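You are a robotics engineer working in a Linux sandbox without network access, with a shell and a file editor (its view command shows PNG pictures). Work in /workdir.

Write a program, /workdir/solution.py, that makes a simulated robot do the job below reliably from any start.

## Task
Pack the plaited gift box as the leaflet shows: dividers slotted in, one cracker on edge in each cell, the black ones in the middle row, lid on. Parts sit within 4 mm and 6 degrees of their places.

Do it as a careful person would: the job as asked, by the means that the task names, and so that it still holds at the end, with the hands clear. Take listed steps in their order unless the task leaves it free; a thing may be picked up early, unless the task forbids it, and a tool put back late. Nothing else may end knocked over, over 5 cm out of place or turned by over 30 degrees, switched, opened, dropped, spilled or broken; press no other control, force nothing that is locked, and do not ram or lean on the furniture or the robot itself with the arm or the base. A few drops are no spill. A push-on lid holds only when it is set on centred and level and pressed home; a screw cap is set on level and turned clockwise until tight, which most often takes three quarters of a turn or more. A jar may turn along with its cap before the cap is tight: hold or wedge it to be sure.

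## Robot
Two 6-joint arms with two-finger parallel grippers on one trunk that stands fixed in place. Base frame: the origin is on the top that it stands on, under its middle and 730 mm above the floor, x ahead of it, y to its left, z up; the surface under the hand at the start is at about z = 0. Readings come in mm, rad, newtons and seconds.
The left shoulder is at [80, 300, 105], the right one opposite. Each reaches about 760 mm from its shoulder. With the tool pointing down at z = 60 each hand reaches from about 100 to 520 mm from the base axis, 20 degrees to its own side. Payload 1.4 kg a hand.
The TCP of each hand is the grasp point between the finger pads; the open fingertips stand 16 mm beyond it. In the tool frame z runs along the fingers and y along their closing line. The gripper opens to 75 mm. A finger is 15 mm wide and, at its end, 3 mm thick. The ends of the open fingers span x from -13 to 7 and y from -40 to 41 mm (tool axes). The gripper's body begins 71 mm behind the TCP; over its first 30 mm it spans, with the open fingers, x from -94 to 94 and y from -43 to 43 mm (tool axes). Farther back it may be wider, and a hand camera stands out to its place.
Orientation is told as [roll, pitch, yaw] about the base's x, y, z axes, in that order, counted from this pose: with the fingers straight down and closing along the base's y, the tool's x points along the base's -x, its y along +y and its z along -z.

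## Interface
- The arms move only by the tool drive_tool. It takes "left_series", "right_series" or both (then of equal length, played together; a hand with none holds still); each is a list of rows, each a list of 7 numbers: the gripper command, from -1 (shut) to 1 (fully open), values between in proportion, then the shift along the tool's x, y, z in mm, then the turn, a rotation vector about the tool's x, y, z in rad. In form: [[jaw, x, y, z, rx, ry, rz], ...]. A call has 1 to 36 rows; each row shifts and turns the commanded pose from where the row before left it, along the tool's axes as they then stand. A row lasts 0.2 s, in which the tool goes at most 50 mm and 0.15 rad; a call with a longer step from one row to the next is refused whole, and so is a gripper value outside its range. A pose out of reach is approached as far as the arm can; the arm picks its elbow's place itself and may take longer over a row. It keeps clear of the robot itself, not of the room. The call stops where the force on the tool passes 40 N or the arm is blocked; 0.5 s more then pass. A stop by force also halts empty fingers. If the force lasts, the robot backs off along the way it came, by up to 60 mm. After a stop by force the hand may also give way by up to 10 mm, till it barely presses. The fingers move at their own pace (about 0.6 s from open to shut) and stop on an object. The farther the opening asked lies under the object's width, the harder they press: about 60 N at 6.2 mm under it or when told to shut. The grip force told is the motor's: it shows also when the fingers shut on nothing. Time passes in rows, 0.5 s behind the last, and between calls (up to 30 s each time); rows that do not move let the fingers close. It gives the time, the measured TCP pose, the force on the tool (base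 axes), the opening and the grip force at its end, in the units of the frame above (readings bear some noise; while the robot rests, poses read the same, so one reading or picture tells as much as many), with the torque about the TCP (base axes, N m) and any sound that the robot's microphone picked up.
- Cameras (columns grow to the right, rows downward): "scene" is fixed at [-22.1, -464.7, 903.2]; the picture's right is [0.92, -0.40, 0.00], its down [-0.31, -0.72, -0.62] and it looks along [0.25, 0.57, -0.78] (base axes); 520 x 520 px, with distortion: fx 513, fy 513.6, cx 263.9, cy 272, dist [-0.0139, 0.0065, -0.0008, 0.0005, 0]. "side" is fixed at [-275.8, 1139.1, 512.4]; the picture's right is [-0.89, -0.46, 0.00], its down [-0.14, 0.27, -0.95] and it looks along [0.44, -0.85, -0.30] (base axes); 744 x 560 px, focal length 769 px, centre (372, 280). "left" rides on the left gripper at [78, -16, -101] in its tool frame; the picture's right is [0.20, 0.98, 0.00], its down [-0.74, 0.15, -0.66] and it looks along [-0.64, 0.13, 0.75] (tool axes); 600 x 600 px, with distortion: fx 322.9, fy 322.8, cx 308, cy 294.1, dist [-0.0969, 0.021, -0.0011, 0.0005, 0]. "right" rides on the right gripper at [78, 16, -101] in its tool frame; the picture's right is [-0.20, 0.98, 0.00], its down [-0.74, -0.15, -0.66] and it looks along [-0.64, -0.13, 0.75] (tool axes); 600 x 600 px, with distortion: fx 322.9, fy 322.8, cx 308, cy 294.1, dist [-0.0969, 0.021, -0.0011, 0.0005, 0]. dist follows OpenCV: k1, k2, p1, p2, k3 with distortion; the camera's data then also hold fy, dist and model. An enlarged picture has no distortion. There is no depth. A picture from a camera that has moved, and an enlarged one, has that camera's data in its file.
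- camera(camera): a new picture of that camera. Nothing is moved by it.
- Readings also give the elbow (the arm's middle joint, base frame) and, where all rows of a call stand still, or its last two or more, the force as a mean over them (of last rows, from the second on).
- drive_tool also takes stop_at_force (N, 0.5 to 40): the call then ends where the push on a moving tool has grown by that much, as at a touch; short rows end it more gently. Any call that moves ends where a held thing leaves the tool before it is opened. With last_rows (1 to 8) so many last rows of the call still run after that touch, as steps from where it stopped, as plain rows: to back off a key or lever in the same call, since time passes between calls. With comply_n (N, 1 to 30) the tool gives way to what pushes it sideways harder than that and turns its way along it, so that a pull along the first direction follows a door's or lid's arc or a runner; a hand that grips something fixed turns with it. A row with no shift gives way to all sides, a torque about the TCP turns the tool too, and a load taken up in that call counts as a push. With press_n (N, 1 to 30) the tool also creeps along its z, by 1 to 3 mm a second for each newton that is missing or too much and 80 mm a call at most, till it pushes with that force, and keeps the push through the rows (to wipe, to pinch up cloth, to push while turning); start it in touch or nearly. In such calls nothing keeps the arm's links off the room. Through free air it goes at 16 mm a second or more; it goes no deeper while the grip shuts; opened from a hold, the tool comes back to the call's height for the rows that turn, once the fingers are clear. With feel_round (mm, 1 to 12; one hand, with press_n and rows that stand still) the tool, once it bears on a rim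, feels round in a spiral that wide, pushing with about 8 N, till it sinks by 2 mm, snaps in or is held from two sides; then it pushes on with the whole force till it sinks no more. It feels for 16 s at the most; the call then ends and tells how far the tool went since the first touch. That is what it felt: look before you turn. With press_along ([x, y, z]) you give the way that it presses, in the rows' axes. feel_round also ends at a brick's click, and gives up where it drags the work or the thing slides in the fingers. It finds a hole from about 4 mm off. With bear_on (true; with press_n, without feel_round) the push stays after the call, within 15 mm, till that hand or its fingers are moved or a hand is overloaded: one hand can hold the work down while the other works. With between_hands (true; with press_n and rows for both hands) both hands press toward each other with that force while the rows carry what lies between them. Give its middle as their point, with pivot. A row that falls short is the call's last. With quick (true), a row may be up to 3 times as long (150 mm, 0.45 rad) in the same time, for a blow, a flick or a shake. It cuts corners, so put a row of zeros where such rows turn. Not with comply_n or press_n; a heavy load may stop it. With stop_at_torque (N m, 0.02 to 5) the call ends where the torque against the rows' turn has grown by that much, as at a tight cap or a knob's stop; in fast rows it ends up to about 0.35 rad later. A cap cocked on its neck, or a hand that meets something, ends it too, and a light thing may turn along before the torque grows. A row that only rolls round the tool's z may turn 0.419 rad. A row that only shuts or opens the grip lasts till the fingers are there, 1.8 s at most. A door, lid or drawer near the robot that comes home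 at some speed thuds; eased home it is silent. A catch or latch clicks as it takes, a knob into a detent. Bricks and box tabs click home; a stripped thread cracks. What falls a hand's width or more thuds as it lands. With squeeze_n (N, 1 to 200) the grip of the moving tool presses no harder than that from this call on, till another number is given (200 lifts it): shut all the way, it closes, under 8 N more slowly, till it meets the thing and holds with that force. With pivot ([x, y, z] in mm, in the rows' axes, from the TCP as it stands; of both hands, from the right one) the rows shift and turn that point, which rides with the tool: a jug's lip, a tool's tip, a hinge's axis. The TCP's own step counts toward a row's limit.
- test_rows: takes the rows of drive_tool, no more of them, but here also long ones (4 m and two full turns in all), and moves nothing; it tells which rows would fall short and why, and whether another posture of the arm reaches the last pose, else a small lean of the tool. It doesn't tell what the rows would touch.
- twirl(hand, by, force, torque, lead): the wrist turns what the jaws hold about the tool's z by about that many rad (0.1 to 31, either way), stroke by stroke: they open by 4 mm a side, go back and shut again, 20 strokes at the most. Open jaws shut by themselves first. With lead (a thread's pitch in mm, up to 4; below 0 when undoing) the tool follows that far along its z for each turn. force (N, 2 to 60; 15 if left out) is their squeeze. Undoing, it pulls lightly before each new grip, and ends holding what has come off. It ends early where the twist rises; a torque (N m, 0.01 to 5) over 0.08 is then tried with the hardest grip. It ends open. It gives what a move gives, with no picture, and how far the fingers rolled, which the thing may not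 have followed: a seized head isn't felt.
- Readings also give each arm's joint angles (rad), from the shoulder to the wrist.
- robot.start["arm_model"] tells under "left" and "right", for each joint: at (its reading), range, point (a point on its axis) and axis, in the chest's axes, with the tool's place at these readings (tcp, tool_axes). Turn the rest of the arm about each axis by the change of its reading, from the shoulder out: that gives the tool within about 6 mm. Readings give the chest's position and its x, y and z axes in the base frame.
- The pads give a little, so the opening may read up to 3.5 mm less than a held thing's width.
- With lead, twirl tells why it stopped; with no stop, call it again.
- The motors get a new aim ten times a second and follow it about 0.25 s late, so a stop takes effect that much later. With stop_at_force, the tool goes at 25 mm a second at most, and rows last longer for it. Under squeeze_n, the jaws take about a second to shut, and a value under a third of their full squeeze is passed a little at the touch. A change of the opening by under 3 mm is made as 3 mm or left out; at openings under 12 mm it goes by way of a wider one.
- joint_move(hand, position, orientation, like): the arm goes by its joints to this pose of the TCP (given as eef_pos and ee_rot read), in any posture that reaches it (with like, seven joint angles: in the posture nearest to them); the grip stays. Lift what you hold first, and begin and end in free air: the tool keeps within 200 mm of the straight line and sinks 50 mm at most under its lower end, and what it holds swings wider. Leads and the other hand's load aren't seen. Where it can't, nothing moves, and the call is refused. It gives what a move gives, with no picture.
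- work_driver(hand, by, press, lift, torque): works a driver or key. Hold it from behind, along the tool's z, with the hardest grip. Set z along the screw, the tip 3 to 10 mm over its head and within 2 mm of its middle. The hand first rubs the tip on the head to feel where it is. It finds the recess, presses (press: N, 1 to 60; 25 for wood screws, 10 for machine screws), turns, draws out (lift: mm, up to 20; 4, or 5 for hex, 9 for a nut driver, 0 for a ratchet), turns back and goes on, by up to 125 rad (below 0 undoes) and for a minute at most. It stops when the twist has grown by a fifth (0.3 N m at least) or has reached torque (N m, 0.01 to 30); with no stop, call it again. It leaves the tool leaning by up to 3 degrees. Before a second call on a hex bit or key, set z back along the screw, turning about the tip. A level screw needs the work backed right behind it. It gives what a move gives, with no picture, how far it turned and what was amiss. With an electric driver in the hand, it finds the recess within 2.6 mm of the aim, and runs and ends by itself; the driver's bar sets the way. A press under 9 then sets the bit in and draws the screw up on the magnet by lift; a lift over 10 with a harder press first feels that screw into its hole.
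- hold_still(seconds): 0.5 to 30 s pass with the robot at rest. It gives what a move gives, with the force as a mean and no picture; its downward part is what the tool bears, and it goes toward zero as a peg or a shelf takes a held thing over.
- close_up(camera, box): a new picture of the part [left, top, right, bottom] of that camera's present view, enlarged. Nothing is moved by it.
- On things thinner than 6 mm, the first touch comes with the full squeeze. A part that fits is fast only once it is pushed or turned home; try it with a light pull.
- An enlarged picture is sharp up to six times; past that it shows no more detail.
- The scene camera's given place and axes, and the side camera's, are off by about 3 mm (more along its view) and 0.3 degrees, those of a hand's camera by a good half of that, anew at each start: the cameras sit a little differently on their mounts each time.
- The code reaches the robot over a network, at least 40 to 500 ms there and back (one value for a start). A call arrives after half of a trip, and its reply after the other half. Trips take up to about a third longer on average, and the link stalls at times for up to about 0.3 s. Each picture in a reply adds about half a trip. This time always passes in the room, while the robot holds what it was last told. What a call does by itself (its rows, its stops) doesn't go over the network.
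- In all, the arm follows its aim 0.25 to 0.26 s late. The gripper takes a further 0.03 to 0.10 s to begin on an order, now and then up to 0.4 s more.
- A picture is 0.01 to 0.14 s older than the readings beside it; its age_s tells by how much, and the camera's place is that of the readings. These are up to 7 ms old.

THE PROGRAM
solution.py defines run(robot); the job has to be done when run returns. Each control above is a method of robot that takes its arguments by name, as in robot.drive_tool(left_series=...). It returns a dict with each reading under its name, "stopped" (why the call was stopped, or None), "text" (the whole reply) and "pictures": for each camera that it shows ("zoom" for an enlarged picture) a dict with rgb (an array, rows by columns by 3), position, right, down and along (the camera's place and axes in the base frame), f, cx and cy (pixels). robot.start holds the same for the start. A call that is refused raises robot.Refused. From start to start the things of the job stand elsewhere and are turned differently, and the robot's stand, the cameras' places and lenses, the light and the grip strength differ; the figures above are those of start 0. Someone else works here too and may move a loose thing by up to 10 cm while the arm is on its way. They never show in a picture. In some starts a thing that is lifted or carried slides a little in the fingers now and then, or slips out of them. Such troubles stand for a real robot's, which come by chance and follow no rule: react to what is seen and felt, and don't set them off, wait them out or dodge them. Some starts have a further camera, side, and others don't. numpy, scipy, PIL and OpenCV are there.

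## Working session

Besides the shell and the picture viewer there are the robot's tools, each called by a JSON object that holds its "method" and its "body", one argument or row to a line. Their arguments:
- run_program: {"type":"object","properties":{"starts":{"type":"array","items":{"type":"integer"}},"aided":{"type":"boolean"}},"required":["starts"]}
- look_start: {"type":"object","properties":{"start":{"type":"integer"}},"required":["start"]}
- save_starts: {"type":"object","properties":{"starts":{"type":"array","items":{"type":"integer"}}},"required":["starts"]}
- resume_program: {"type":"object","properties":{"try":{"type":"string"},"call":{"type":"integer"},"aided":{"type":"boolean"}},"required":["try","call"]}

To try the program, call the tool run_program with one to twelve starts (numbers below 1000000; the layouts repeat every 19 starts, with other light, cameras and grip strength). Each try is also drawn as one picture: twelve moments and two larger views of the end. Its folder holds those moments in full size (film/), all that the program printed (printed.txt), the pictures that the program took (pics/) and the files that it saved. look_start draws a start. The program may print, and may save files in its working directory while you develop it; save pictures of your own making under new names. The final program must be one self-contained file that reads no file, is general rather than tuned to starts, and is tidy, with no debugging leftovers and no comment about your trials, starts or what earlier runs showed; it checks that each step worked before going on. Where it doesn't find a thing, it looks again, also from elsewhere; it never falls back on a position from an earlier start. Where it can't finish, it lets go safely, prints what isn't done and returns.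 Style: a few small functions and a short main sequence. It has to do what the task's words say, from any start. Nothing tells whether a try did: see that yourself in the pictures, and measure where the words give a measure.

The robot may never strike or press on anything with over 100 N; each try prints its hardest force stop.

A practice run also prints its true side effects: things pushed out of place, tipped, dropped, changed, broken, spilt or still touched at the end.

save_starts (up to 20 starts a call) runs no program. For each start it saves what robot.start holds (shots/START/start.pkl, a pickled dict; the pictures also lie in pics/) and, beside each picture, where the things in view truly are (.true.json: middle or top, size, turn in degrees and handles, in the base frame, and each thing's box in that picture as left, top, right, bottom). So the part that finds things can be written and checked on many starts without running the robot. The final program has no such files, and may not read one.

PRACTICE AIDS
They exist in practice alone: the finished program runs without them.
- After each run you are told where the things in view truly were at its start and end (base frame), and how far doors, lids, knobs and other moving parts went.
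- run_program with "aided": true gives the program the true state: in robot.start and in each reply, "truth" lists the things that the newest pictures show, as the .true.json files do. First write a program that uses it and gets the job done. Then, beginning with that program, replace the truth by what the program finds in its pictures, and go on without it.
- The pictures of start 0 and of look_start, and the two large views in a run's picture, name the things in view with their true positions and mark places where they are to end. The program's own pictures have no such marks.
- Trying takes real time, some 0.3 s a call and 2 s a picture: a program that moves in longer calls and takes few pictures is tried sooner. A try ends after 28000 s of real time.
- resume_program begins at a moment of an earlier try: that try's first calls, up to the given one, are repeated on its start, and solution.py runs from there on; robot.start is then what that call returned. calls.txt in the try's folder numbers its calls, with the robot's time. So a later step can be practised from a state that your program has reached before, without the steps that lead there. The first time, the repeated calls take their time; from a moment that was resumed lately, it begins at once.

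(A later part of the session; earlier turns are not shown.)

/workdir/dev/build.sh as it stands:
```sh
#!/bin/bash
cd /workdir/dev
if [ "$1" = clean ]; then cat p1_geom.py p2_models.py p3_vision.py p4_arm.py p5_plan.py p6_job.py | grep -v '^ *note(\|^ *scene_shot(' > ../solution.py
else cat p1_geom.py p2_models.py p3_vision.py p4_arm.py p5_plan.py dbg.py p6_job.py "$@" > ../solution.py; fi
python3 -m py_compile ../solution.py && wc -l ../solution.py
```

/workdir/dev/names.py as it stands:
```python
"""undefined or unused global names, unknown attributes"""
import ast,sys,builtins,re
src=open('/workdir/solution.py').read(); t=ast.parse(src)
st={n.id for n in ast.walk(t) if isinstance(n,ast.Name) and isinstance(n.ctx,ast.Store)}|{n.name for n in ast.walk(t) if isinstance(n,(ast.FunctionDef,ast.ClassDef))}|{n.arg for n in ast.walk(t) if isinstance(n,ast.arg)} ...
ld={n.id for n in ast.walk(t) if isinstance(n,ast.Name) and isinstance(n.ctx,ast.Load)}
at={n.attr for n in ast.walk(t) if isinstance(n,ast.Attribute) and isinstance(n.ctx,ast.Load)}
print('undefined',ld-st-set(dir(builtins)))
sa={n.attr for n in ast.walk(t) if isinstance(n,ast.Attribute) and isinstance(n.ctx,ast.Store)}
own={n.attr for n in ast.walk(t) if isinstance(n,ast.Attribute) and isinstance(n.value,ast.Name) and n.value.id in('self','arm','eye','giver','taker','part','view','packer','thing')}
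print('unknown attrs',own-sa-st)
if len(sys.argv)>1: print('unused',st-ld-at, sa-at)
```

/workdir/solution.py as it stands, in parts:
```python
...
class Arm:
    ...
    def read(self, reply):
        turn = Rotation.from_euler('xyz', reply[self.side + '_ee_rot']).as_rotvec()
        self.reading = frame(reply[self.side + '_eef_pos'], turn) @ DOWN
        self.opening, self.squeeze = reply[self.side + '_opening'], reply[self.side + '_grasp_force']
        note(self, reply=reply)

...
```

```bash
cd /workdir; cat dev/p4_arm.py dev/p5_plan.py
```

```text
# ---------------------------------------------------------------- arms

JOINT_RANGE = np.array([(-2.5, -1.53, 0.3, -1.53, 0.04, -2.05), (2.5, 2.05, 3.05, 1.53, 3.10, 2.05)])
UPPER_ARM, FOREARM, ELBOW_BEND, WRIST, TOOL_REACH = 264.0, 252.3, 1.811, 74.0, np.array([-44, 0, -166.3])
FINGER_CUTS = [cuboid((-7.6, 4.9), (0.4, 3.2), [16]), cuboid((-31.3, 4.9), (1.7, 8), [-10.7]),
               cuboid((-52.9, 5.4), (2.8, 17.6), [-35]), cuboid((-90, 10), (0, 28), [-62])]
PALM, CAMERA = cuboid((-100, 16), (-62, 62), (-130, -60)), cuboid((16, 100), (-40, 40), (-130, -78))
HAND_POINTS = np.vstack([cuboid((-95, -44, 12), (-45, 0, 45), (-65, -110)), cuboid((45, 90), (-16, 16), [-105]), [(0, 0, 0)]])
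FINGERTIPS = cuboid((-8, 5), (-20, 20), [16])
POSTS = np.vstack([cuboid([60], (-300, 300), (20, 60, 100)), cuboid([-10], [0], range(0, 300, 40))])
TRAVEL_HEIGHT = 95
FOLDED, STRETCHED = (-0.4, 2.0, 0.4, np.pi / 2, 0), (0.7, 1.0, 0.3, np.pi / 2, 0)


def fingers(opening):
    """Both fingers in three lengths each, from the tips back."""
    return [(np.vstack(cuts) + (0, opening / 2, 0)) * (1, side, 1) for cuts in zip(FINGER_CUTS, FINGER_CUTS[1:]) for side in (-1, 1)]


@functools.lru_cache
def hand(*openings):
    """The room that a hand takes up while its fingers go through these openings."""
    return Shape(painted('grey', [*np.concatenate([fingers(opening) for opening in openings], axis=1), PALM, CAMERA]))


class Arm:
    """One arm. Its poses are true ones: the readings plus the error that its camera last measured."""

    def __init__(self, robot, side):
        self.robot, self.side, self.base = robot, side, np.array([60, 300 if side == 'left' else -300, 105.0])
        self.read(robot.start)
        self.mount = self.given_mount = inv(self.reading) @ camera_pose(robot.start['pictures'][side])
        self.error, self.jaw, self.parked, self.mount_errors = np.eye(4), 1.0, False, []
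        self.partner = self.part = self.hold = None

    def read(self, reply):
        turn = Rotation.from_euler('xyz', reply[self.side + '_ee_rot']).as_rotvec()
        self.reading = frame(reply[self.side + '_eef_pos'], turn) @ DOWN
        self.opening, self.squeeze = reply[self.side + '_opening'], reply[self.side + '_grasp_force']
        note(self, reply=reply)

    def corrected(self, pose, error):
        return frame(pose[:3, 3]) @ error @ frame(-pose[:3, 3]) @ pose

    def pose(self):
        return self.corrected(self.reading, self.error)

    def to_reading(self, pose):
        return self.corrected(pose, frame(-self.error[:3, 3], -turn_of(self.error)))

    def correct(self, motion):
        """Takes note that the hand truly is at motion @ pose."""
        true, read = motion @ self.pose(), self.reading
        self.error = frame(true[:3, 3] - read[:3, 3], turn_of(true @ inv(read)))

    def grips(self):
        """Whether something is between the fingers; a slack grip is read a second time."""
        if self.opening > 0.8 and self.squeeze < 0.8:
            self.read(self.robot.hold_still(seconds=1.5))
            note('SLACK', self.opening, self.squeeze)
        return self.opening > 0.8 and self.squeeze > 0.8

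    def links(self, q):
        """Poses of the shoulder, elbow, wrist and tool at these joint angles."""
        shoulder = upright(self.base, q[0]) @ frame((20, 0, 0), (0, q[1], 0))
        elbow = shoulder @ frame((0, 0, UPPER_ARM), (0, q[2] - ELBOW_BEND, 0))
        wrist = elbow @ frame((FOREARM, 0, 0), (0, q[3] + ELBOW_BEND - np.pi, 0))
        roll = wrist @ frame((0, 0, -WRIST), (q[4] - np.pi / 2, 0, 0)) @ upright((0, 0, 0), q[5])
        return shoulder, elbow, wrist, roll @ frame(TOOL_REACH) @ DOWN

    def joints(self, reading):
        """Joint angles for a reading; the farther it lies beyond the arm's reach, the farther the elbow is outside its range."""
        centre = mapped(reading, TOOL_REACH) - self.base
        swivel = np.arctan2(centre[1], centre[0])
        axes = upright((0, 0, 0), -swivel) @ reading @ DOWN
        pitch = np.arctan2(axes[0, 2], axes[2, 2])
        out, up = norm(centre[:2]) - 20 + WRIST * np.sin(pitch), centre[2] + WRIST * np.cos(pitch)
        span = np.hypot(out, up)
        a, b = (np.arccos(np.clip((p * p + span * span - r * r) / (2 * p * span), -1, 1))
                for p, r in ((UPPER_ARM, FOREARM), (FOREARM, UPPER_ARM)))
        shoulder, elbow = np.arctan2(out, up) - a, a + b + ELBOW_BEND - np.pi / 2 - max(span - UPPER_ARM - FOREARM, 0) / 100
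        return np.array([swivel, shoulder, elbow, pitch + np.pi - shoulder - elbow,
                         np.arccos(np.clip(axes[1, 2], -1, 1)), np.arctan2(axes[1, 0], axes[1, 1])])

    def margin(self, pose):
        """How far the joints stay from their ends at this pose, and the hand from the robot's own parts."""
        reading = self.to_reading(pose)
        q = self.joints(reading)
        upper_arm = np.linspace(*(link[:3, 3] for link in self.links(q)[:2]), 8)
        distance = norm(mapped(reading, HAND_POINTS)[:, None] - np.vstack([POSTS, upper_arm]), axis=2).min()
        return min((q - JOINT_RANGE[0]).min(), (JOINT_RANGE[1] - q).min(), (distance - 65) / 150)

    def skeleton(self, pose):
        """Points along the arm and round the hand at this pose."""
        reading = self.to_reading(pose)
        spots = [link[:3, 3] for link in self.links(self.joints(reading))[:3]] + [mapped(reading, TOOL_REACH)]
        return np.vstack([*np.linspace(spots[:-1], spots[1:], 8), mapped(reading, HAND_POINTS)])

    def lowest(self, pose):
        """How far the fingertips and what they hold are over the table with the hand at this pose."""
        load = FINGERTIPS if self.hold is None else np.vstack([FINGERTIPS, mapped(self.hold, self.part.shape.corners)])
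        return mapped(pose, load)[:, 2].min()

    def aloft(self, pose):
        """The pose with its load at travel height, leant outward as far as the wrist needs for that."""
        x, y = pose[:2, 3] - self.base[:2]
        poses = [self.corrected(pose, frame(turn=np.array([y, -x, 0]) * lean / np.hypot(x, y))) for lean in np.arange(0, 0.8, 0.05)]
        poses = [above(leant, max(0, TRAVEL_HEIGHT - self.lowest(leant))) for leant in poses]
        return max(poses, key=lambda high: min(self.margin(high), 0.06))

    def tips(self, pose, colour='grey'):
        return Thing('fingers', Shape(painted(colour, fingers(self.opening)[:4])), pose)

    def hand_solids(self):
        return [mapped(self.pose(), solid + grown) for solid in (*fingers(self.opening), PALM) for grown in ((1, -1.5, 1), (1, 1.5, 1))]

    def arm_solids(self):
        spots = [self.base - (0, 0, 70)] + [link[:3, 3] for link in self.links(self.joints(self.reading))]
        spots[-1] = mapped(self.reading, (-44, 0, -90))
        cube = slab(36, 36, (-36, 36))
        return [np.vstack([a + cube, b + cube]) for a, b in zip(spots, spots[1:])] + self.hand_solids()

    def drive(self, rows, **options):
        """Plays rows of shifts and turns, as far as they go, and notices if either hand loses its part."""
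        rows = [[self.jaw, *map(float, row)] for row in rows]
        for first in range(0, len(rows), 36):
            reply = self.robot.drive_tool(**{self.side + '_series': rows[first:first + 36]}, **options)
            for arm in (self, self.partner):
                arm.read(reply)
                if arm.hold is not None and not arm.grips():
                    arm.hold = None
                    raise Slipped(arm.pose()[:3, 3])
            if reply['stopped']:
                break

    def follow(self, readings, stride):
        rows, last = [], self.reading
        for reading in readings:
            change, last = inv(last) @ reading, reading
            shift, turn = change[:3, 3], turn_of(change)
            count = int(max(norm(shift) / stride, norm(turn) / 0.13)) + 1
            rows += [np.r_[shift @ frame(turn=turn * i / count)[:3, :3], turn] / count for i in range(count)]
        self.drive(rows)

    def line(self, pose, stride=12):
        self.follow([self.to_reading(pose)], stride)

    def shift(self, way, stride=4):
        """Moves the hand's aim by this much, wherever the hand has got to."""
        self.line(frame(way) @ self.pose(), stride)

    def touch_down(self):
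        """Creeps straight down till the hand bears lightly on something."""
        self.drive(np.zeros((12, 6)), press_n=2, press_along=list(-self.pose()[2, :3]))

    def arc(self, *postures):
        """Readings along the way through these postures, with all joints turning evenly unless the load hangs low."""
        for start, end in zip(postures, postures[1:]):
            for share in np.linspace(0, 1, int(abs(end - start).max() / 0.09) + 2)[1:]:
                reading = self.links(start + (end - start) * share)[-1]
                pose = self.corrected(reading, self.error)
                yield self.to_reading(self.aloft(pose)) if self.lowest(pose) < TRAVEL_HEIGHT - 8 else reading

    def folded(self, swivel):
        """The folded posture at this swivel, but on the arm's own side while the other arm is at work."""
        return np.r_[swivel if self.partner.parked or swivel * self.base[1] > 0 else 0, FOLDED]

    def swing(self, end, fold):
        """Goes up and, clear of all things, to a posture: folded on the way if asked to, or else if it is held up.

        Tells whether it has got there.
        """
        self.parked = False
        for fold in (fold, True):
            high = self.to_reading(self.aloft(self.pose()))
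            start = self.joints(high)
            self.follow([high, *self.arc(start, *[self.folded(start[0]), self.folded(end[0])] * fold, end)], 40)
            if norm((self.reading - self.links(end)[-1])[:3, 3]) < 50:
                return True
            self.shift((0, 0, 40), stride=12)
        return False

    def travel(self, pose):
        """Goes to a place over this pose; tells whether the hand has got there."""
        return self.swing(self.joints(self.to_reading(self.aloft(pose))), self.parked)

    def park(self):
        """Turns the arm outward and stretches it there, out of the way and out of view."""
        self.parked = self.parked or self.swing(np.r_[2.4 * np.sign(self.base[1]), STRETCHED], True)

    def set_jaws(self, width):
        self.jaw = float(np.clip(width / 37.5 - 1, -1, 1))
        self.drive(np.zeros((1, 6)))

    def let_go(self, width):
        self.hold = None
        self.set_jaws(width)

    def ease_to(self, width):
        """Shuts to this width, ending in the fingers' shortest and gentlest strokes: asked for a little less, they go just 3 mm."""
        strokes = int(np.clip((self.opening - width) // 3 - 1, 1, 3))
        self.set_jaws(width + 3 * strokes)
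        for _ in range(strokes):
            self.set_jaws(self.opening - 2.4)

    def pinch(self, width):
        """Shuts lightly on a brittle thing: again and again, each time 1 mm farther, till the fingers bear on it."""
        wide = self.opening
        for aim in np.arange(min(width + 4.1, 68.1), width - 6, -1):
            self.ease_to(aim)
            if self.squeeze > (3.3 if self.opening < width + 0.5 else 7):
                return
            self.set_jaws(wide)

    def look(self, points=None):
        """A view from the hand camera, enlarged round the given points. Both hands are masked, but for the other's holding tips."""
        box = (0, 0, 600, 600)
        if points is not None:
            lens = self.robot.start['pictures'][self.side]
            seen = mapped(inv(self.pose() @ self.mount), points)
            pixels = (seen[:, :2] / np.maximum(seen[:, 2:], 1) * lens['f'] + (lens['cx'], lens['cy'])).clip(0, 600)
            half = np.clip(np.ptp(pixels, axis=0).max() / 2 + 20, 100, 300)
            middle = ((pixels.min(0) + pixels.max(0)) / 2).clip(half, 600 - half)
            box = (*(middle - half), *(middle + half))
        view = View(self.robot.close_up(camera=self.side, box=[int(edge) for edge in box])['pictures']['zoom'])
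        self.reading = view.pose @ inv(self.given_mount)
        if self.hold is None:
            self.find_fingers(view)
        view.pose = self.pose() @ self.mount
        view.hide(self.hand_solids() + self.partner.hand_solids()[0 if self.partner.hold is None else 8:])
        return view

    def find_fingers(self, view):
        """Learns from the empty fingers in the view how the camera truly sits on the hand."""
        view.pose = self.given_mount
        for colour in ('grey', 'dark'):
            motion, score = fit(view, [self.tips(np.eye(4), colour)], [], np.eye(4), np.repeat([2, 0.002], 3), tries=3, blur=2.5)
            self.mount_errors.append((score, *motion[:3, 3]))
        errors = np.array(self.mount_errors)
        self.mount = frame(-np.median(errors[errors[:, 0] >= 0.7 * errors[:, 0].max(), 1:], axis=0)) @ self.given_mount




# ---------------------------------------------------------------- the job

ROUGH, FINE = np.array([8, 8, 8, 0.04, 0.04, 0.04]), np.array([3, 3, 3, 0.015, 0.015, 0.015])
IN_JIG = np.array([1.5, 1.5, 0.2, 0.002, 0.002, 0.01])
IN_HOLDER = np.array([2.5, 0.7, 0.2, 0.01, 0.002, 0.005])
IN_HAND = np.array([2, 0.8, 2, 0.002, 0.02, 0.002])
ASTRAY = np.array([8, 0.3, 6, 0, 0.08, 0])
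LENGTHWISE = np.array([15, 1, 2, 0.005, 0.02, 0.005])
IN_PLACE = np.array([2, 2, 2, 0.03, 0.01, 0.02])
ON_TABLE = np.array([5, 5, 0.3, 0.002, 0.002, 0.1])
ANYHOW = np.array([5, 5, 5, 0.1, 0.1, 0.1])
IN_SEAT = {'stand': (1.5, 0.6, 0.3, 0.03, 0, 0.02), 'box': (2.5, 1.5, 0.3, 0.001, 0, 0.02), 'block': (10, 0.4, 0.3, 0.03, 0, 0.005)}
LEAST_SCORE = {'box': 0.2, 'lid': 0.3, 'block': 0.24, 'stand': 0.2, 'fingers': 0.12}
# Stances of a watching hand: turns round the box, distances, and heights with tilts.
AT_CORNER = ((0.6, 0.45, -0.45, 0.3, -0.3), (220, 240, 260), ((150, 0.6), (160, 0.4), (130, 0.7)))
AT_END = ((0, 0.2, -0.2, 0.4), (200, 225, 250), ((215, 0.3), (195, 0.4), (170, 0.5)))
ARM_ERROR, BERTH, ATTEMPTS = 14, 15, 8


def corners(group):
    return np.vstack([thing.corners() for thing in group])


def sliding(pose, shift, turn):
    """The ways in which a thing at this pose can slide and turn on the table, as rows in its own axes."""
    return np.kron(np.eye(2), pose[:3, :3]) * np.c_[[shift, shift, 0, 0, 0, turn]]


def cloud(things, spot, reach):
    points = np.vstack([mapped(thing.pose, thing.shape.cloud) for thing in things])
    return points[norm(points - spot, axis=1) < reach]


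def clearance(shape, pose, points):
    """How far a shape at this pose stays from the points and from the table, which it may just touch."""
    local = np.float32(mapped(inv(pose), points).T)
    return min(mapped(pose, shape.corners)[:, 2].min() + 3,
               *((planes[:, :3] @ local + planes[:, 3:]).max(0).min(initial=99) for planes, _ in shape.parts))


def backed(grip, distance):
    return frame(grip.back * distance) @ grip.pose


def way_round(arm, part, goal, grasp):
    """The better of a part's two ways round in its place, with the hand at this pose on it, and the joints' room then."""
    heights = (0, HANDLING[part.name].entry + 20)
    return max(((goal @ way, min(arm.margin(above(goal @ way, height) @ grasp) for height in heights)) for way in BOTH_WAYS),
               key=lambda choice: choice[1])


# A way to take a part: its merit, the joints' room at the goal, the part's spin, the grip, and whether the part can be
# packed so or has to change hands first.
Option = collections.namedtuple('Option', 'merit room spin grip packs')


def options(arm, part, goal, obstacles, berth):
    """The ways in which the arm may take a part, keeping its hand this berth from the obstacles if it can.

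    A cracker that stands is best not spun, for it would roll in its cell.
    """
    handling, points = HANDLING[part.name], cloud(obstacles, part.middle(), 200)
    for grip in handling.grips:
        room = way_round(arm, part, goal, grip.pose)[1]
        packs = grip.packs and room > -0.1
        for spin in handling.spins:
            clear = np.inf
            for distance in (-3 if grip.packs else 5, 35):
                if clear > -6:
                    clear = min(clear, clearance(hand(grip.opening, grip.width), part.pose @ spin @ backed(grip, distance), points))
            if clear > -6:
                merit = grip.merit + 3 * packs + 1.5 * min(clear / berth, 1) + 0.7 * min(clear, 0) - (spin[2, 2] < 1) * part.pose[2, 2]
                yield Option(merit, room if packs else 1, spin, grip, packs)


def rate(arm, pose, option, distance):
    """An option's merit with the part at this pose: the more room for the joints and the steeper the way in, the better."""
    pose = pose @ option.spin
    room = min(option.room, *(arm.margin(pose @ backed(option.grip, back)) for back in (0, distance)))
    return option.merit + 10 * min(room, 0.15) + room / 2 - 20 * (room < -0.1) + 3 * pose[2, :3] @ option.grip.back


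def plan(arms, part, goal, obstacles, berth, attempt):
    """The best arm and option; with each further attempt more is left to chance."""
    random = np.random.default_rng(attempt)
    merit, arm, option = max(((rate(arm, part.pose, option, 33) - 0.1 * arm.parked + 0.06 * attempt * random.normal(), arm, option)
                              for arm in arms for option in options(arm, part, goal, obstacles, berth)),
                             key=lambda choice: choice[0], default=(-99, None, None))
    if merit < -8:
        raise Trouble('no hand can get at it')
    return arm, option


def meeting(giver, taker, part, goal):
    """A pose of the giver's hand in the air from which the other hand can take the part."""
    aloft = frame((0, 0, 500))
    ways = sorted(options(taker, Thing(part.name, part.shape, aloft @ giver.hold), goal,
                          [Thing('hand', hand(round(giver.opening)), aloft)], BERTH), key=lambda option: -option.merit)
    ways = [option for option in ways if option.merit > ways[0].merit - 0.6]
    random, choices = np.random.default_rng(0), []
    for pose in scatter((310, 0, 230), (80, 110, 40), 12000):
        wrist = mapped(pose, TOOL_REACH)
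        if ways and wrist[2] > 170 and (wrist - pose[:3, 3])[1] * np.sign(giver.base[1]) > 40 and (room := giver.margin(pose)) > 0.12:
            choices += [(rate(taker, pose @ giver.hold, ways[index], 90) + 3 * min(room, 0.3), pose)
                        for index in random.integers(len(ways), size=10)]
    if not choices:
        raise Trouble('it cannot change hands')
    return max(choices, key=lambda choice: choice[0])[1]


def vacancy(arm, part, box, things):
    """A pose of the hand at which its part rests on a free piece of the table."""
    taken = KDTree(cloud(things, box.middle(), 600)[:, :2])
    spot = max(cuboid(range(170, 451, 20), box.pose[1, 3] + np.arange(-240, 241, 20), [0]),
               key=lambda spot: taken.query(spot[:2])[0] - 2 * max(abs(norm(spot - arm.base) - 325), 125))

    def resting(yaw, tilt):
        pose = upright((0, 0, 0), yaw) @ frame(turn=(0, -tilt, 0)) @ DOWN
        pose = frame(spot - mapped(pose @ arm.hold, part.shape.middle)) @ pose
        return above(pose, -arm.lowest(pose))

    def merit(pose):
        surface = mapped(pose @ arm.hold, part.shape.cloud)
        return 100 * min(arm.margin(pose), 0.1) + min(taken.query(surface[:, :2])[0].min(), 20) / 3 - surface[:, 2].mean() / 4

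    return max((resting(yaw, tilt) for yaw in np.arange(12) * np.pi / 6 for tilt in np.arange(-0.3, 0.61, 0.1)), key=merit)


def lookout(arm, box, stances, busy):
    """A pose on the arm's own side of the box for watching it: at the first stance that is in reach and clear of the
    other arm at its busy poses."""
    others = np.vstack([arm.partner.skeleton(pose) for pose in busy])
    poses = [upright(box.pose[:3, 3], (turn - np.pi / 2) * np.sign(arm.base[1])) @ frame((-distance, 0, height), (0, -tilt, 0)) @ DOWN
             for turn, distance, (height, tilt) in itertools.product(*stances)]
    return max(poses, key=lambda pose: min(arm.margin(pose), 0.08, (norm(arm.skeleton(pose)[:, None] - others, axis=2).min() - 80) / 250))


def viewpoints(arm, spot, distance, limit):
    """Three poses short of this x from which the hand's camera sees a spot, from sides as unlike as the arm can reach."""
    poses = [upright(spot, yaw) @ frame(turn=(roll, pitch, 0)) @ DOWN @ frame((0, 0, -distance))
             for yaw in np.arange(12) * np.pi / 6 for roll in (-0.45, 0, 0.45) for pitch in (-0.6, -0.3, 0, 0.3)]
    rooms = np.array([min(arm.margin(pose), 0.08, (limit - mapped(pose, HAND_POINTS)[:, 0].max()) / 150) for pose in poses])
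    poses = [pose for pose, room in zip(poses, rooms) if room >= np.sort(rooms)[-6]]
    eyes = np.array([(pose @ arm.mount)[:3, 3] for pose in poses])
    chosen = [eyes[:, 2].argmax()]
    for _ in range(2):
        chosen.append(norm(eyes[:, None] - eyes[chosen], axis=2).min(1).argmax())
    return [poses[index] for index in chosen]


def descent(part, goal, eye):
    """The poses through which a part is steered down: till it has entered its place, a cracker to the floor."""
    if part.name == 'lid':
        x, y = np.sign(mapped(inv(goal), eye.pose()[:3, 3])[:2])
        return [goal @ frame((x * out, y * out, height), (-0.075 * y * slant, 0.05 * x * slant, 0)) for height, out, slant in LID_WAY]
    heights = HANDLING[part.name].entry + np.array([28, 21, 15, 10, 6, 2, -2, -6, -10])
    return [above(goal, height) for height in (*heights, *((27, 20, 14, 8, 3, -1) if part.name in CRACKER else ()))]


def whole_view(robot, arms, camera):
    """A fixed camera's view, put together from its four enlarged quarters."""
    rows, columns = (size // 2 for size in robot.start['pictures'][camera]['rgb'].shape[:2])
    quarters = [[robot.close_up(camera=camera, box=[x, y, x + columns, y + rows])['pictures']['zoom']
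                 for x in (0, columns)] for y in (0, rows)]
    view = View({**quarters[0][0], 'rgb': np.vstack([np.hstack([part['rgb'] for part in row]) for row in quarters])})
    view.hide([solid for arm in arms for solid in arm.arm_solids()])
    return view


def outlooks(robot, arms):
    """Views of the table, one after the other, from ever other places."""
    for arm in arms:
        arm.park()
    yield whole_view(robot, arms, 'scene')
    if 'side' in robot.start['pictures']:
        yield whole_view(robot, arms, 'side')
    for arm in arms:
        for turn in (-np.pi / 2, np.pi / 2):
            arm.travel(upright((300, arm.base[1], 210), turn) @ frame(turn=(0, -0.4, 0)) @ DOWN)
            yield arm.look()
        arm.park()
```

```bash
cd /workdir; cat dev/p6_job.py
```

```text
class Finder:
    """Knows where the things are, and keeps that up to date by looking."""

    def __init__(self, robot):
        self.robot, self.arms = robot, [Arm(robot, 'left'), Arm(robot, 'right')]
        self.arms[0].partner, self.arms[1].partner = self.arms[::-1]
        self.things, self.box, self.easel = [], None, None

    def family(self, holder):
        return [holder] + [thing for thing in self.things if thing.holder is holder is not thing]

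    def rest(self, group):
        return [thing for thing in self.things if thing not in group]

    def missing(self):
        return [name for name, (count, _) in SOUGHT.items() for _ in range(count - sum(t.name == name for t in self.things))]

    def survey(self):
        """Finds the block, the stands, the box and the lid."""
        for view in outlooks(self.robot, self.arms):
            centres = [centre for centre in cuboid((210, 410), range(-700, 701, 200), [0])
                       if view.shows(view.pixels(centre + slab(60, 60, [0]))).any()]
            for name in dict.fromkeys(self.missing()):
                view.hide([corners(self.family(thing)) for thing in self.things if thing.holder is thing])
                groups = [[Thing(*part[:2], frame((0, *part[2:]))) for part in parts] for parts in SOUGHT[name][1]]
                for score, group in sorted((place for group in groups for place in scan(view, group, centres)), key=lambda place: -place[0]):
                    if score > 0.32 and name in self.missing() and all(norm((group[0].pose - t.pose)[:2, 3]) > 70 for t in self.things):
                        for thing in group:
                            thing.holder = group[0]
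                        self.things += group
            if not self.missing():
                self.box = next(thing for thing in self.things if thing.name == 'box')
                self.box.pose = max((self.box.pose @ way for way in BOTH_WAYS), key=lambda pose: pose[0, 1])
                self.easel = Thing('easel', EASEL, self.box.pose)
                return
        raise Hopeless('not found: ' + ', '.join(self.missing()))

    def seek(self, holder):
        """Finds a holder that has been moved on the table; tells whether it could."""
        group = self.family(holder)
        for view in outlooks(self.robot, self.arms):
            score, found = max(scan(view, group, holder.pose[:3, 3] + slab(70, 70, [0]), self.rest(group)), key=lambda place: place[0])
            if score > 0.32:
                for thing, there in zip(group, found):
                    thing.pose = there.pose
                return True
        return False

    def register(self, arm, view, group, spread, least=0.15):
        """Learns from where a group shows in the view where the hand truly is; tells whether it shows."""
        motion, score = fit(view, group, self.rest(group), frame(view.pose[:3, 3]), spread, tries=5 if spread is ROUGH else 2)
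        if score > least:
            arm.correct(inv(motion))
            view.pose = inv(motion) @ view.pose
        return score > least

    def sight(self, arm, holder, spread=FINE):
        """An enlarged view of a holder and its parts, from which the hand learns where it truly is.

        If the hand may be far off, a whole view comes first, and what is too much for an arm's error is put down to the holder.
        """
        group, least = self.family(holder), LEAST_SCORE[holder.name]
        if spread is ROUGH:
            if not self.register(arm, arm.look(), group, spread, least):
                raise Lost(holder)
            if holder is not self.box:
                error = arm.error[:3, 3] * (1, 1, 0)
                motion = frame(error * (ARM_ERROR / max(norm(error), ARM_ERROR) - 1))
                arm.correct(motion)
                for thing in group:
                    thing.pose = motion @ thing.pose
        view = arm.look(corners(group))
        if not self.register(arm, view, group, spread, 0.7 * least):
            raise Lost(holder)
        return view

    def match(self, view, part, pivot, spread, tries=1):
        """The pose of a divider or the lid at which its edges fit the view best, and the score of that."""
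        motion, score = fit(view, [part], self.rest([part]), pivot, spread, tries)
        return motion @ part.pose, score

    def home(self, arm, part, spread=FINE):
        """A view from which the hand learns where it is to a part: by the part's holder, or by the loose part itself."""
        if part.holder.name in LEAST_SCORE:
            return self.sight(arm, part.holder, spread)
        view, others = arm.look(), self.rest([part])
        self.register(arm, view, others, spread)
        if part.name in CRACKER:
            pose, score = hunt([evidence(view, part, others)], part.shape, [part.pose], sliding(part.pose, spread[0], 0))
        else:
            pose, score = self.match(view, part, frame(part.middle()), ON_TABLE * spread[0] / 5)
        note('HOME', round(score, 2), perr(pose, part.pose))
        if score < 0.1:
            raise Lost(part)
        part.pose = pose
        return view

    def inspect(self, arm, part, spot, distance):
        """Views of a spot from three sides; where something known stands near a part, they are enlarged round both."""
        arm.partner.park()
        others, views = self.rest([part]), []
        near = [thing for thing in others if thing.holder and len(cloud(self.family(thing.holder)[:1], part.middle(), 70))]
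        for pose in viewpoints(arm, spot, distance, self.easel.corners()[:, 0].min()):
            arm.travel(pose)
            arm.set_jaws(75)
            views.append(arm.look())
            self.register(arm, views[-1], others, ROUGH)
            if near:
                views[-1] = arm.look(corners([*near, part]))
                self.register(arm, views[-1], near, FINE)
        return views

    def seats(self, part):
        """The free places in which a holder would keep the part upright, with their holders."""
        seats = [(holder.pose @ place, holder) for kind, name, place in SEATS if name == part.name
                 for holder in self.things if holder.name == kind]
        return [(seat, holder) for seat, holder in seats
                if all(norm(mapped(seat, part.shape.middle) - thing.middle()) > 12 for thing in self.rest([part]) if thing.name in HANDLING)]

    def identify(self, part, views, spot, reach):
        """Takes a part to be where the views show it best within reach of a spot: in a seat, on the table or anyhow.

        Tells whether they show it at all.
        """
        shape, others, close = part.shape, self.rest([part]), np.max(reach) < 50
        for view in views:
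            view.hide([self.easel.corners()])
        clues = [evidence(view, part, others) for view in views]
        obstacles = cloud(others, spot, np.ptp(shape.corners) / 2 + 35) if close else ()
        seeds = scatter(spot, reach, 5000 if close else 30000) @ frame(-shape.middle)
        kinds = [(seeds, np.diag(np.repeat([10, 0.33], 3)), obstacles, part, 0)]
        kinds += [([levelled(seed) @ rest for seed in seeds[::3]], sliding(rest, 10, 0.3), obstacles, part, 0.08) for rest in RESTS[part.name]]
        kinds += [([seat], np.diag(IN_SEAT[holder.name]), (), holder, 0.08) for seat, holder in self.seats(part)
                  if (abs(mapped(seat, shape.middle) - spot) < reach + 20).all()]
        finds = [(*hunt(clues, shape, *kind), holder, bonus) for *kind, holder, bonus in kinds]
        part.pose, score, part.holder, bonus = max(finds, key=lambda find: find[1] + find[3])
        if part.name in CRACKER:
            part.pose = part.pose @ frame(turn=(0, np.arctan2(part.pose[2, 0], part.pose[2, 2]), 0))
        note(found(part, finds, clues, self))
        return score + bonus > 0.15

    def sharpen(self, part, views):
        """Fits a loose divider's or lid's edges to the views, either way up; tells whether they show."""
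        middle, finds = frame(part.shape.middle), []
        spread = ON_TABLE if abs(part.pose[2, :3]).max() > 0.9999 else ANYHOW
        for part.pose in (part.pose, part.pose @ middle @ frame(turn=(np.pi, 0, 0)) @ inv(middle)):
            scores = []
            for view, share in zip(views * 2, np.geomspace(1.5, 0.3, 6)):
                part.pose, score = self.match(view, part, frame(part.middle()), spread * share)
                scores.append(score)
            finds.append((part.pose, sum(scores[3:])))
        part.pose, score = max(finds, key=lambda find: find[1])
        note('SHARP', [round(float(find[1]), 2) for find in finds], part.middle(), part.pose[2, :3], compare(part, self.box))
        return score > 0.5

    def examine(self, arm, part):
        """Looks closely at a part, and learns how it lies and in what; tells whether it is there."""
        views = self.inspect(arm, part, part.middle(), 130)
        return self.identify(part, views, part.middle(), 30) and (part.holder is not part or part.name in CRACKER or self.sharpen(part, views))

    def handier(self, spot):
        return min(self.arms, key=lambda arm: abs(norm(spot - arm.base) - 340) + 40 * arm.parked)

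    def searches(self, part, spot):
        """Views, with the middle and the reach of what to search in them: round a spot, then all over the table."""
        yield self.inspect(self.handier(spot), part, spot, 200), spot, np.array([220, 220, 40])
        for view in outlooks(self.robot, self.arms):
            yield [view], TABLE_MIDDLE, TABLE_REACH

    def locate(self, part, spot):
        """Finds a part that has got away near this spot, passing over what only looks like it."""
        part.pose, part.holder = NOWHERE, part
        for views, middle, reach in self.searches(part, np.r_[spot[:2], 30]):
            for _ in range(3):
                seen, guess = self.identify(part, views, middle, reach), part.corners()
                if seen and self.examine(self.handier(part.middle()), part):
                    return
                part.pose, part.holder = NOWHERE, part
                if not seen:
                    break
                for view in views:
                    view.hide([guess])
        raise Hopeless('it is not to be found')


class Packer(Finder):
    """Moves the parts."""

    def __init__(self, robot):
        super().__init__(robot)
        self.packed, self.packs, self.was_loose = [], False, False

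    def carrier(self):
        return next((arm for arm in self.arms if arm.hold is not None), None)

    def hover(self, part, goal, attempt):
        """Brings the best free hand near a part, and chooses its grip anew if it then turns out to lack the reach."""
        giver, arms = self.carrier(), [arm for arm in self.arms if arm.hold is None]
        obstacles = self.rest([part]) + [Thing('hand', hand(round(giver.opening)), giver.pose()) if giver else self.easel]
        for _ in range(2):
            arm, option = plan(arms, part, goal, obstacles, BERTH if giver else 4, attempt)
            arms, part.pose = [arm], part.pose @ option.spin
            note('==', part.name, arm.side, option.packs, option.grip.pose[:3, 2], option.grip.opening, part.pose[:3, 3], part.pose[:3, :3] @ option.grip.back)
            if not giver:
                arm.partner.park()
            if not arm.travel(part.pose @ backed(option.grip, 90 if giver else 34)):
                raise Trouble('the hand does not get near')
            arm.set_jaws(option.grip.opening)
            self.home(arm, part, ROUGH)
            if giver or min(arm.margin(part.pose @ backed(option.grip, back)) for back in (0, 34)) > 0.03:
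                break
        return arm, option

    def approach(self, arm, part, grip):
        """Homes in on a part till it lies between the open fingers."""
        on_table = arm.lowest(part.pose @ grip.pose) < 2
        for distance in (70, 50, 34, 27, 21, 13, 6, 0)[0 if self.carrier() else 2:7 if on_table else 8]:
            aim = part.pose @ backed(grip, distance)
            arm.line(aim)
            view = self.home(arm, part)
            if distance < 21 and norm((arm.pose() - aim)[:3, 3]) > 8:
                raise Trouble('the hand is held up')
            if distance == 21 and part.name in DIVIDERS and part.holder is not part:
                pose, score = self.match(view, part, part.pose, IN_HOLDER)
                part.pose = pose if score > 0.35 else part.pose
        for _ in range(3):
            aside = (inv(arm.pose()) @ part.pose @ backed(grip, distance))[1, 3]
            if abs(aside) < 0.9:
                break
            arm.shift(arm.pose()[:3, 1] * aside)
            self.home(arm, part)
        if on_table:
            arm.touch_down()
            arm.correct(frame((0, 0, -arm.lowest(arm.pose()))))

    def grasp(self, arm, part, grip):
        """Shuts the fingers on a part, lightly if it is brittle or taken by its edges."""
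        off = (inv(arm.pose()) @ part.pose @ grip.pose)[:3, 3]
        note('GRIP', perr(arm.pose(), part.pose @ grip.pose), 'mount', (arm.given_mount - arm.mount)[:3, 3], len(arm.mount_errors))
        if abs(off[1]) > 2.5 or norm(off) > 7.5:
            raise Trouble('the hand does not get there')
        if part.name in CRACKER:
            arm.pinch(grip.width)
        elif grip.width > 40:
            arm.ease_to(grip.width - 2)
            for _ in range(14):
                if arm.squeeze < 3:
                    arm.set_jaws(arm.opening - 2.4)
        else:
            arm.set_jaws(0)
        if not arm.grips():
            raise Trouble('the fingers shut on nothing')
        if arm.opening > grip.width + 1.8:
            raise Trouble('the fingers shut on something else')
        off = inv(arm.pose()) @ part.pose @ grip.pose
        arm.part, arm.hold = part, frame(off[:3, 3] * (1, 0, 1), turn_of(off) * (0, 1, 0)) @ inv(grip.pose)

    def pick(self, part, goal, attempt):
        """Takes a part from where it lies, or from the other hand."""
        giver, (arm, option) = self.carrier(), self.hover(part, goal, attempt)
        try:
            self.approach(arm, part, option.grip)
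            self.grasp(arm, part, option.grip)
        except Trouble:
            arm.set_jaws(option.grip.opening)
            arm.shift(part.pose[:3, :3] @ option.grip.back * 40, stride=8)
            raise
        part.holder, self.packs, self.was_loose = None, option.packs, part.holder.name not in SOUGHT
        if giver:
            giver.let_go(giver.opening + 14)
            giver.shift(giver.pose()[:3, 2] * -70, stride=10)
            giver.park()
        else:
            arm.shift((0, 0, 35), stride=8)
        if option.grip.width > 40 and arm.opening < option.grip.width - 7:
            raise Trouble('it has turned in the fingers')

    def fetch(self, part, goal, attempt):
        """Gets a part into a hand that can pack it, by way of the other hand if need be."""
        if not self.carrier():
            self.pick(part, goal, attempt)
        for _ in range(2):
            if self.packs:
                break
            giver = self.carrier()
            giver.travel(meeting(giver, giver.partner, part, goal))
            part.pose, part.holder = giver.pose() @ giver.hold, giver.tips(giver.pose())
            self.pick(part, goal, attempt)
        if not self.packs:
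            raise Trouble('no hand can bring it to its place')

    def post(self, eye, stance):
        """Brings a free hand to a pose from which it watches the box."""
        eye.travel(stance)
        eye.set_jaws(75)
        self.sight(eye, self.box, ROUGH)

    def side_view(self, eye, part):
        view = eye.look(corners([self.box, part]))
        view.hide(eye.partner.hand_solids())
        view.pose = inv(fit(view, [self.box], self.rest([self.box]), self.box.pose, IN_JIG)[0]) @ view.pose
        return view

    def gauge(self, arm, part):
        """Holds a part across the box, where the other hand's camera sees its face and so how it lies between the fingers."""
        eye, grasp = arm.partner, inv(arm.hold)
        pose = arm.aloft(way_round(arm, part, self.box.pose @ ACROSS, grasp)[0] @ grasp)
        stance = lookout(eye, self.box, AT_END, [pose])
        if eye.margin(stance) > 0 and arm.travel(pose):
            self.post(eye, stance)
            self.watch(arm, arm, part, ROUGH)
            view = self.side_view(eye, part)
            note(gauged(view, part, self))
            part.pose = hunt([evidence(view, part, self.rest([part]))], part.shape, [part.pose], np.diag(ASTRAY))[0]
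            if part.name in DIVIDERS:
                part.pose = self.match(view, part, part.pose @ frame(part.shape.middle), LENGTHWISE, tries=8)[0]
            note('GAUGE', compare(part, self.box))
            arm.hold = inv(arm.pose()) @ part.pose
            eye.park()

    def watch(self, eye, arm, part, spread=FINE):
        """Looks at the box and at the part in the hand."""
        part.pose = arm.pose() @ arm.hold
        if eye is arm:
            view = self.sight(arm, self.box, spread)
        else:
            view = self.side_view(eye, part)
            arm.correct(fit(view, [part], self.rest([part]), arm.pose(), spread, tries=5 if spread is ROUGH else 2)[0])
        part.pose = arm.pose() @ arm.hold
        note('OPEN', compare(part, self.box))
        if part.name in DIVIDERS:
            pose, score = self.match(view, part, part.pose @ frame(inv(arm.hold)[:3, 3]), IN_HAND)
            if score > 0.25:
                if gap(pose, part.pose, part.shape.corners) > 4:
                    arm.hold = inv(arm.pose()) @ pose
                part.pose = pose

    def lower(self, eye, arm, part, goal, offset):
        """Lowers the part step by step, keeping it lined up; tells whether it has got home."""
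        entry = HANDLING[part.name].entry
        for aim in descent(part, goal, eye):
            height = aim[2, 3] - goal[2, 3]
            aim = aim @ frame((*offset, 0)) if height > entry - 15 else aim
            if part.name in CRACKER:
                aim = above(aim, max(0, RIM - 1 - mapped(aim @ inv(arm.hold), FINGERTIPS)[:, 2].min()))
            arm.line(aim @ inv(part.pose) @ arm.pose(), stride=5)
            self.watch(eye, arm, part)
            note('ERR', round(height), perr(part.pose, aim), compare(part, self.box))
            if 3 < height < entry and part.pose[2, 3] - aim[2, 3] > (3 if height > entry - 5 else 5):
                return False
        if part.name in CRACKER:
            return norm((part.pose - goal)[:2, 3]) < 1.3
        for height in np.linspace(height, -2, round(height / 8) + 2)[1:]:
            arm.shift((0, 0, min(0, height + goal[2, 3] - part.pose[2, 3])))
            self.watch(eye, arm, part)
            note('ERR', round(height), perr(part.pose, goal), compare(part, self.box))
            if part.pose[2, 3] - goal[2, 3] > max(height, 0) + 6:
                return False
        return True

    def place(self, arm, part, goal):
        """Carries a part over its place, lines it up, lowers it home, lets go and looks how it sits."""
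        handling, eye, goal = HANDLING[part.name], arm, way_round(arm, part, goal, inv(arm.hold))[0]
        if part.name == 'lid':
            eye = arm.partner
            self.post(eye, lookout(eye, self.box, AT_CORNER, [above(goal, height) @ inv(arm.hold) for height in (0, 60)]))
        elif self.was_loose:
            self.gauge(arm, part)
        arm.travel(goal @ inv(arm.hold))
        self.watch(eye, arm, part, ROUGH)
        for offset in OFFSETS:
            if self.lower(eye, arm, part, goal, offset):
                break
            note('AGAIN')
            arm.shift((0, 0, goal[2, 3] + handling.entry + 30 - part.pose[2, 3]), stride=6)
            self.watch(eye, arm, part)
        else:
            raise Trouble('it does not go in')
        arm.let_go(handling.release)
        arm.shift((0, 0, 30), stride=6)
        self.check(eye, part, goal)

    def check(self, eye, part, goal):
        """Learns how a part sits that has been let go in its place: by its edges if they tell, else from three sides."""
        part.pose, part.holder = goal, self.box
        if part.name not in CRACKER:
            pose, score = self.match(self.sight(eye, self.box), part, goal, IN_PLACE)
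            note('AFTER', round(score, 2), perr(pose, goal), compare(Thing(part.name, part.shape, pose), self.box))
            if score > 0.15 and norm((pose - goal)[:3, 3]) < 3.2:
                return
        if not self.examine(eye, part):
            raise Lost(part)

    def sits(self, part, goal, slack=1.0):
        off = (mapped(inv(goal), part.middle()) - part.shape.middle) / (2.9, 3.8, 3.5)
        return part.holder is not None and norm(off) < slack and abs(part.pose[:3, 1] @ goal[:3, 1]) > np.cos(0.17)

    def set_down(self, arm):
        """Lays what a hand holds on a free piece of the table."""
        part, others = arm.part, self.rest([arm.part])
        pose = vacancy(arm, part, self.box, [*others, self.easel])
        arm.partner.park()
        arm.travel(pose)
        part.pose = arm.pose() @ arm.hold
        self.register(arm, arm.look(), others, ROUGH)
        arm.line(above(pose, 15))
        arm.touch_down()
        part.pose, part.holder = arm.pose() @ arm.hold, part
        arm.let_go(arm.opening + 14)
        arm.shift((0, 0, 40), stride=8)

    def recover(self, part, trouble):
        """Learns anew where things are after something has gone wrong."""
        lost = trouble.args[0] if isinstance(trouble, Lost) else None
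        if lost and lost.name in SOUGHT and lost.pose[2, 2] > 0.9999 and lost.pose[2, 3] < 3 and self.seek(lost):
            return
        if self.carrier():
            self.set_down(self.carrier())
        elif part.holder and part.holder.name in ('stand', 'block'):
            self.seek(part.holder)
        self.locate(part, trouble.args[0] if isinstance(trouble, Slipped) else part.middle())

    def pack(self, name, place):
        """Brings the nearest part of this name to its place, trying anew while it does not sit there."""
        part, trouble = min((thing for thing in self.things if thing.name == name and thing not in self.packed),
                            key=lambda thing: norm(thing.pose[:2, 3] - (self.box.pose @ place)[:2, 3])), None
        for attempt in range(ATTEMPTS):
            try:
                if trouble:
                    self.recover(part, trouble)
                trouble, goal = None, self.box.pose @ place
                if name in CRACKER or not self.sits(part, goal):
                    self.fetch(part, goal, attempt)
                    self.place(self.carrier(), part, goal)
                if self.sits(part, goal, 1.35 if name in CRACKER and not attempt else 1):
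                    part.holder = self.box
                    return self.packed.append(part)
                note(tell(name, 'off', perr(part.pose, goal)[:3], part.holder.name))
            except Trouble as error:
                note(tell(name, error))
                trouble = error
        raise Hopeless(str(trouble or 'it does not sit in its place'))

    def finish(self):
        """Lays down what is still held and takes both arms out of the way."""
        with contextlib.suppress(Slipped):
            if self.carrier():
                self.set_down(self.carrier())
        for arm in self.arms:
            arm.park()


def run(robot):
    note((robot := Spy(robot)) and '')
    packer = Packer(robot)
    try:
        packer.survey()
        note([(t.name, t.pose[:2, 3], round(np.degrees(yaw_of(t.pose)))) for t in packer.things])
        for name, place in STEPS:
            packer.pack(name, place)
    except (Hopeless, robot.Refused) as reason:
        print(f'Stopped: {reason}. Not packed:', ', '.join(name for name, _ in STEPS[len(packer.packed):]))
    packer.finish()
    scene_shot(robot, 'end', packer.box.pose[:3, 3] + (0, 0, 40))
```

```bash
cd /workdir; mkdir -p dev/old6; cp dev/p[1-6]*.py dev/old6/; dev/build.sh clean; python3 dev/names.py u; grep -n "note\|scene_shot\|Spy\|truth" solution.py; awk 'length>130' solution.py | wc -l; awk 'length>140' solution.py | wc -l; tail -22 solution.py; grep -n -B1 -A1 "^$" solution.py | awk 'NR<5'; python3 - <<'E'
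import re
s=open('/workdir/solution.py').read()
print([m.start() for m in re.finditer(r'\n\n\n\n',s)])
E
```

```text
1427 ../solution.py
undefined set()
unknown attrs {'args'}
unused {None, '_', '__str__', 'run'} set()
606:        """Takes note that the hand truly is at motion @ pose."""
28
5
            except Trouble as error:
                trouble = error
        raise Hopeless(str(trouble or 'it does not sit in its place'))

    def finish(self):
        """Lays down what is still held and takes both arms out of the way."""
        with contextlib.suppress(Slipped):
            if self.carrier():
                self.set_down(self.carrier())
        for arm in self.arms:
            arm.park()


def run(robot):
    packer = Packer(robot)
    try:
        packer.survey()
        for name, place in STEPS:
            packer.pack(name, place)
    except (Hopeless, robot.Refused) as reason:
        print(f'Stopped: {reason}. Not packed:', ', '.join(name for name, _ in STEPS[len(packer.packed):]))
    packer.finish()
1-"""Packs the plaited gift box: long dividers, short divider, black, yellow and pink crackers, lid.
2:
3-Every thing has a small model of coloured convex parts. The scene camera finds the things; the hand
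--
[42857]
```

```bash
cd /workdir; python3 - <<'E'
p='dev/p4_arm.py'
s=open(p).read().rstrip('\n')+'\n\n\n'
open(p,'w').write(s)
p='dev/p5_plan.py'
s=open(p).read().lstrip('\n')
open(p,'w').write(s)
E
dev/build.sh clean; python3 - <<'E'
import re
s=open('/workdir/solution.py').read()
print([m.start() for m in re.finditer(r'\n\n\n\n',s)])
E
python3 dev/names.py u; cp solution.py dev/clean_066.py
```

```text
1425 ../solution.py
[]
undefined set()
unknown attrs {'args'}
unused {None, 'run', '_', '__str__'} set()
```

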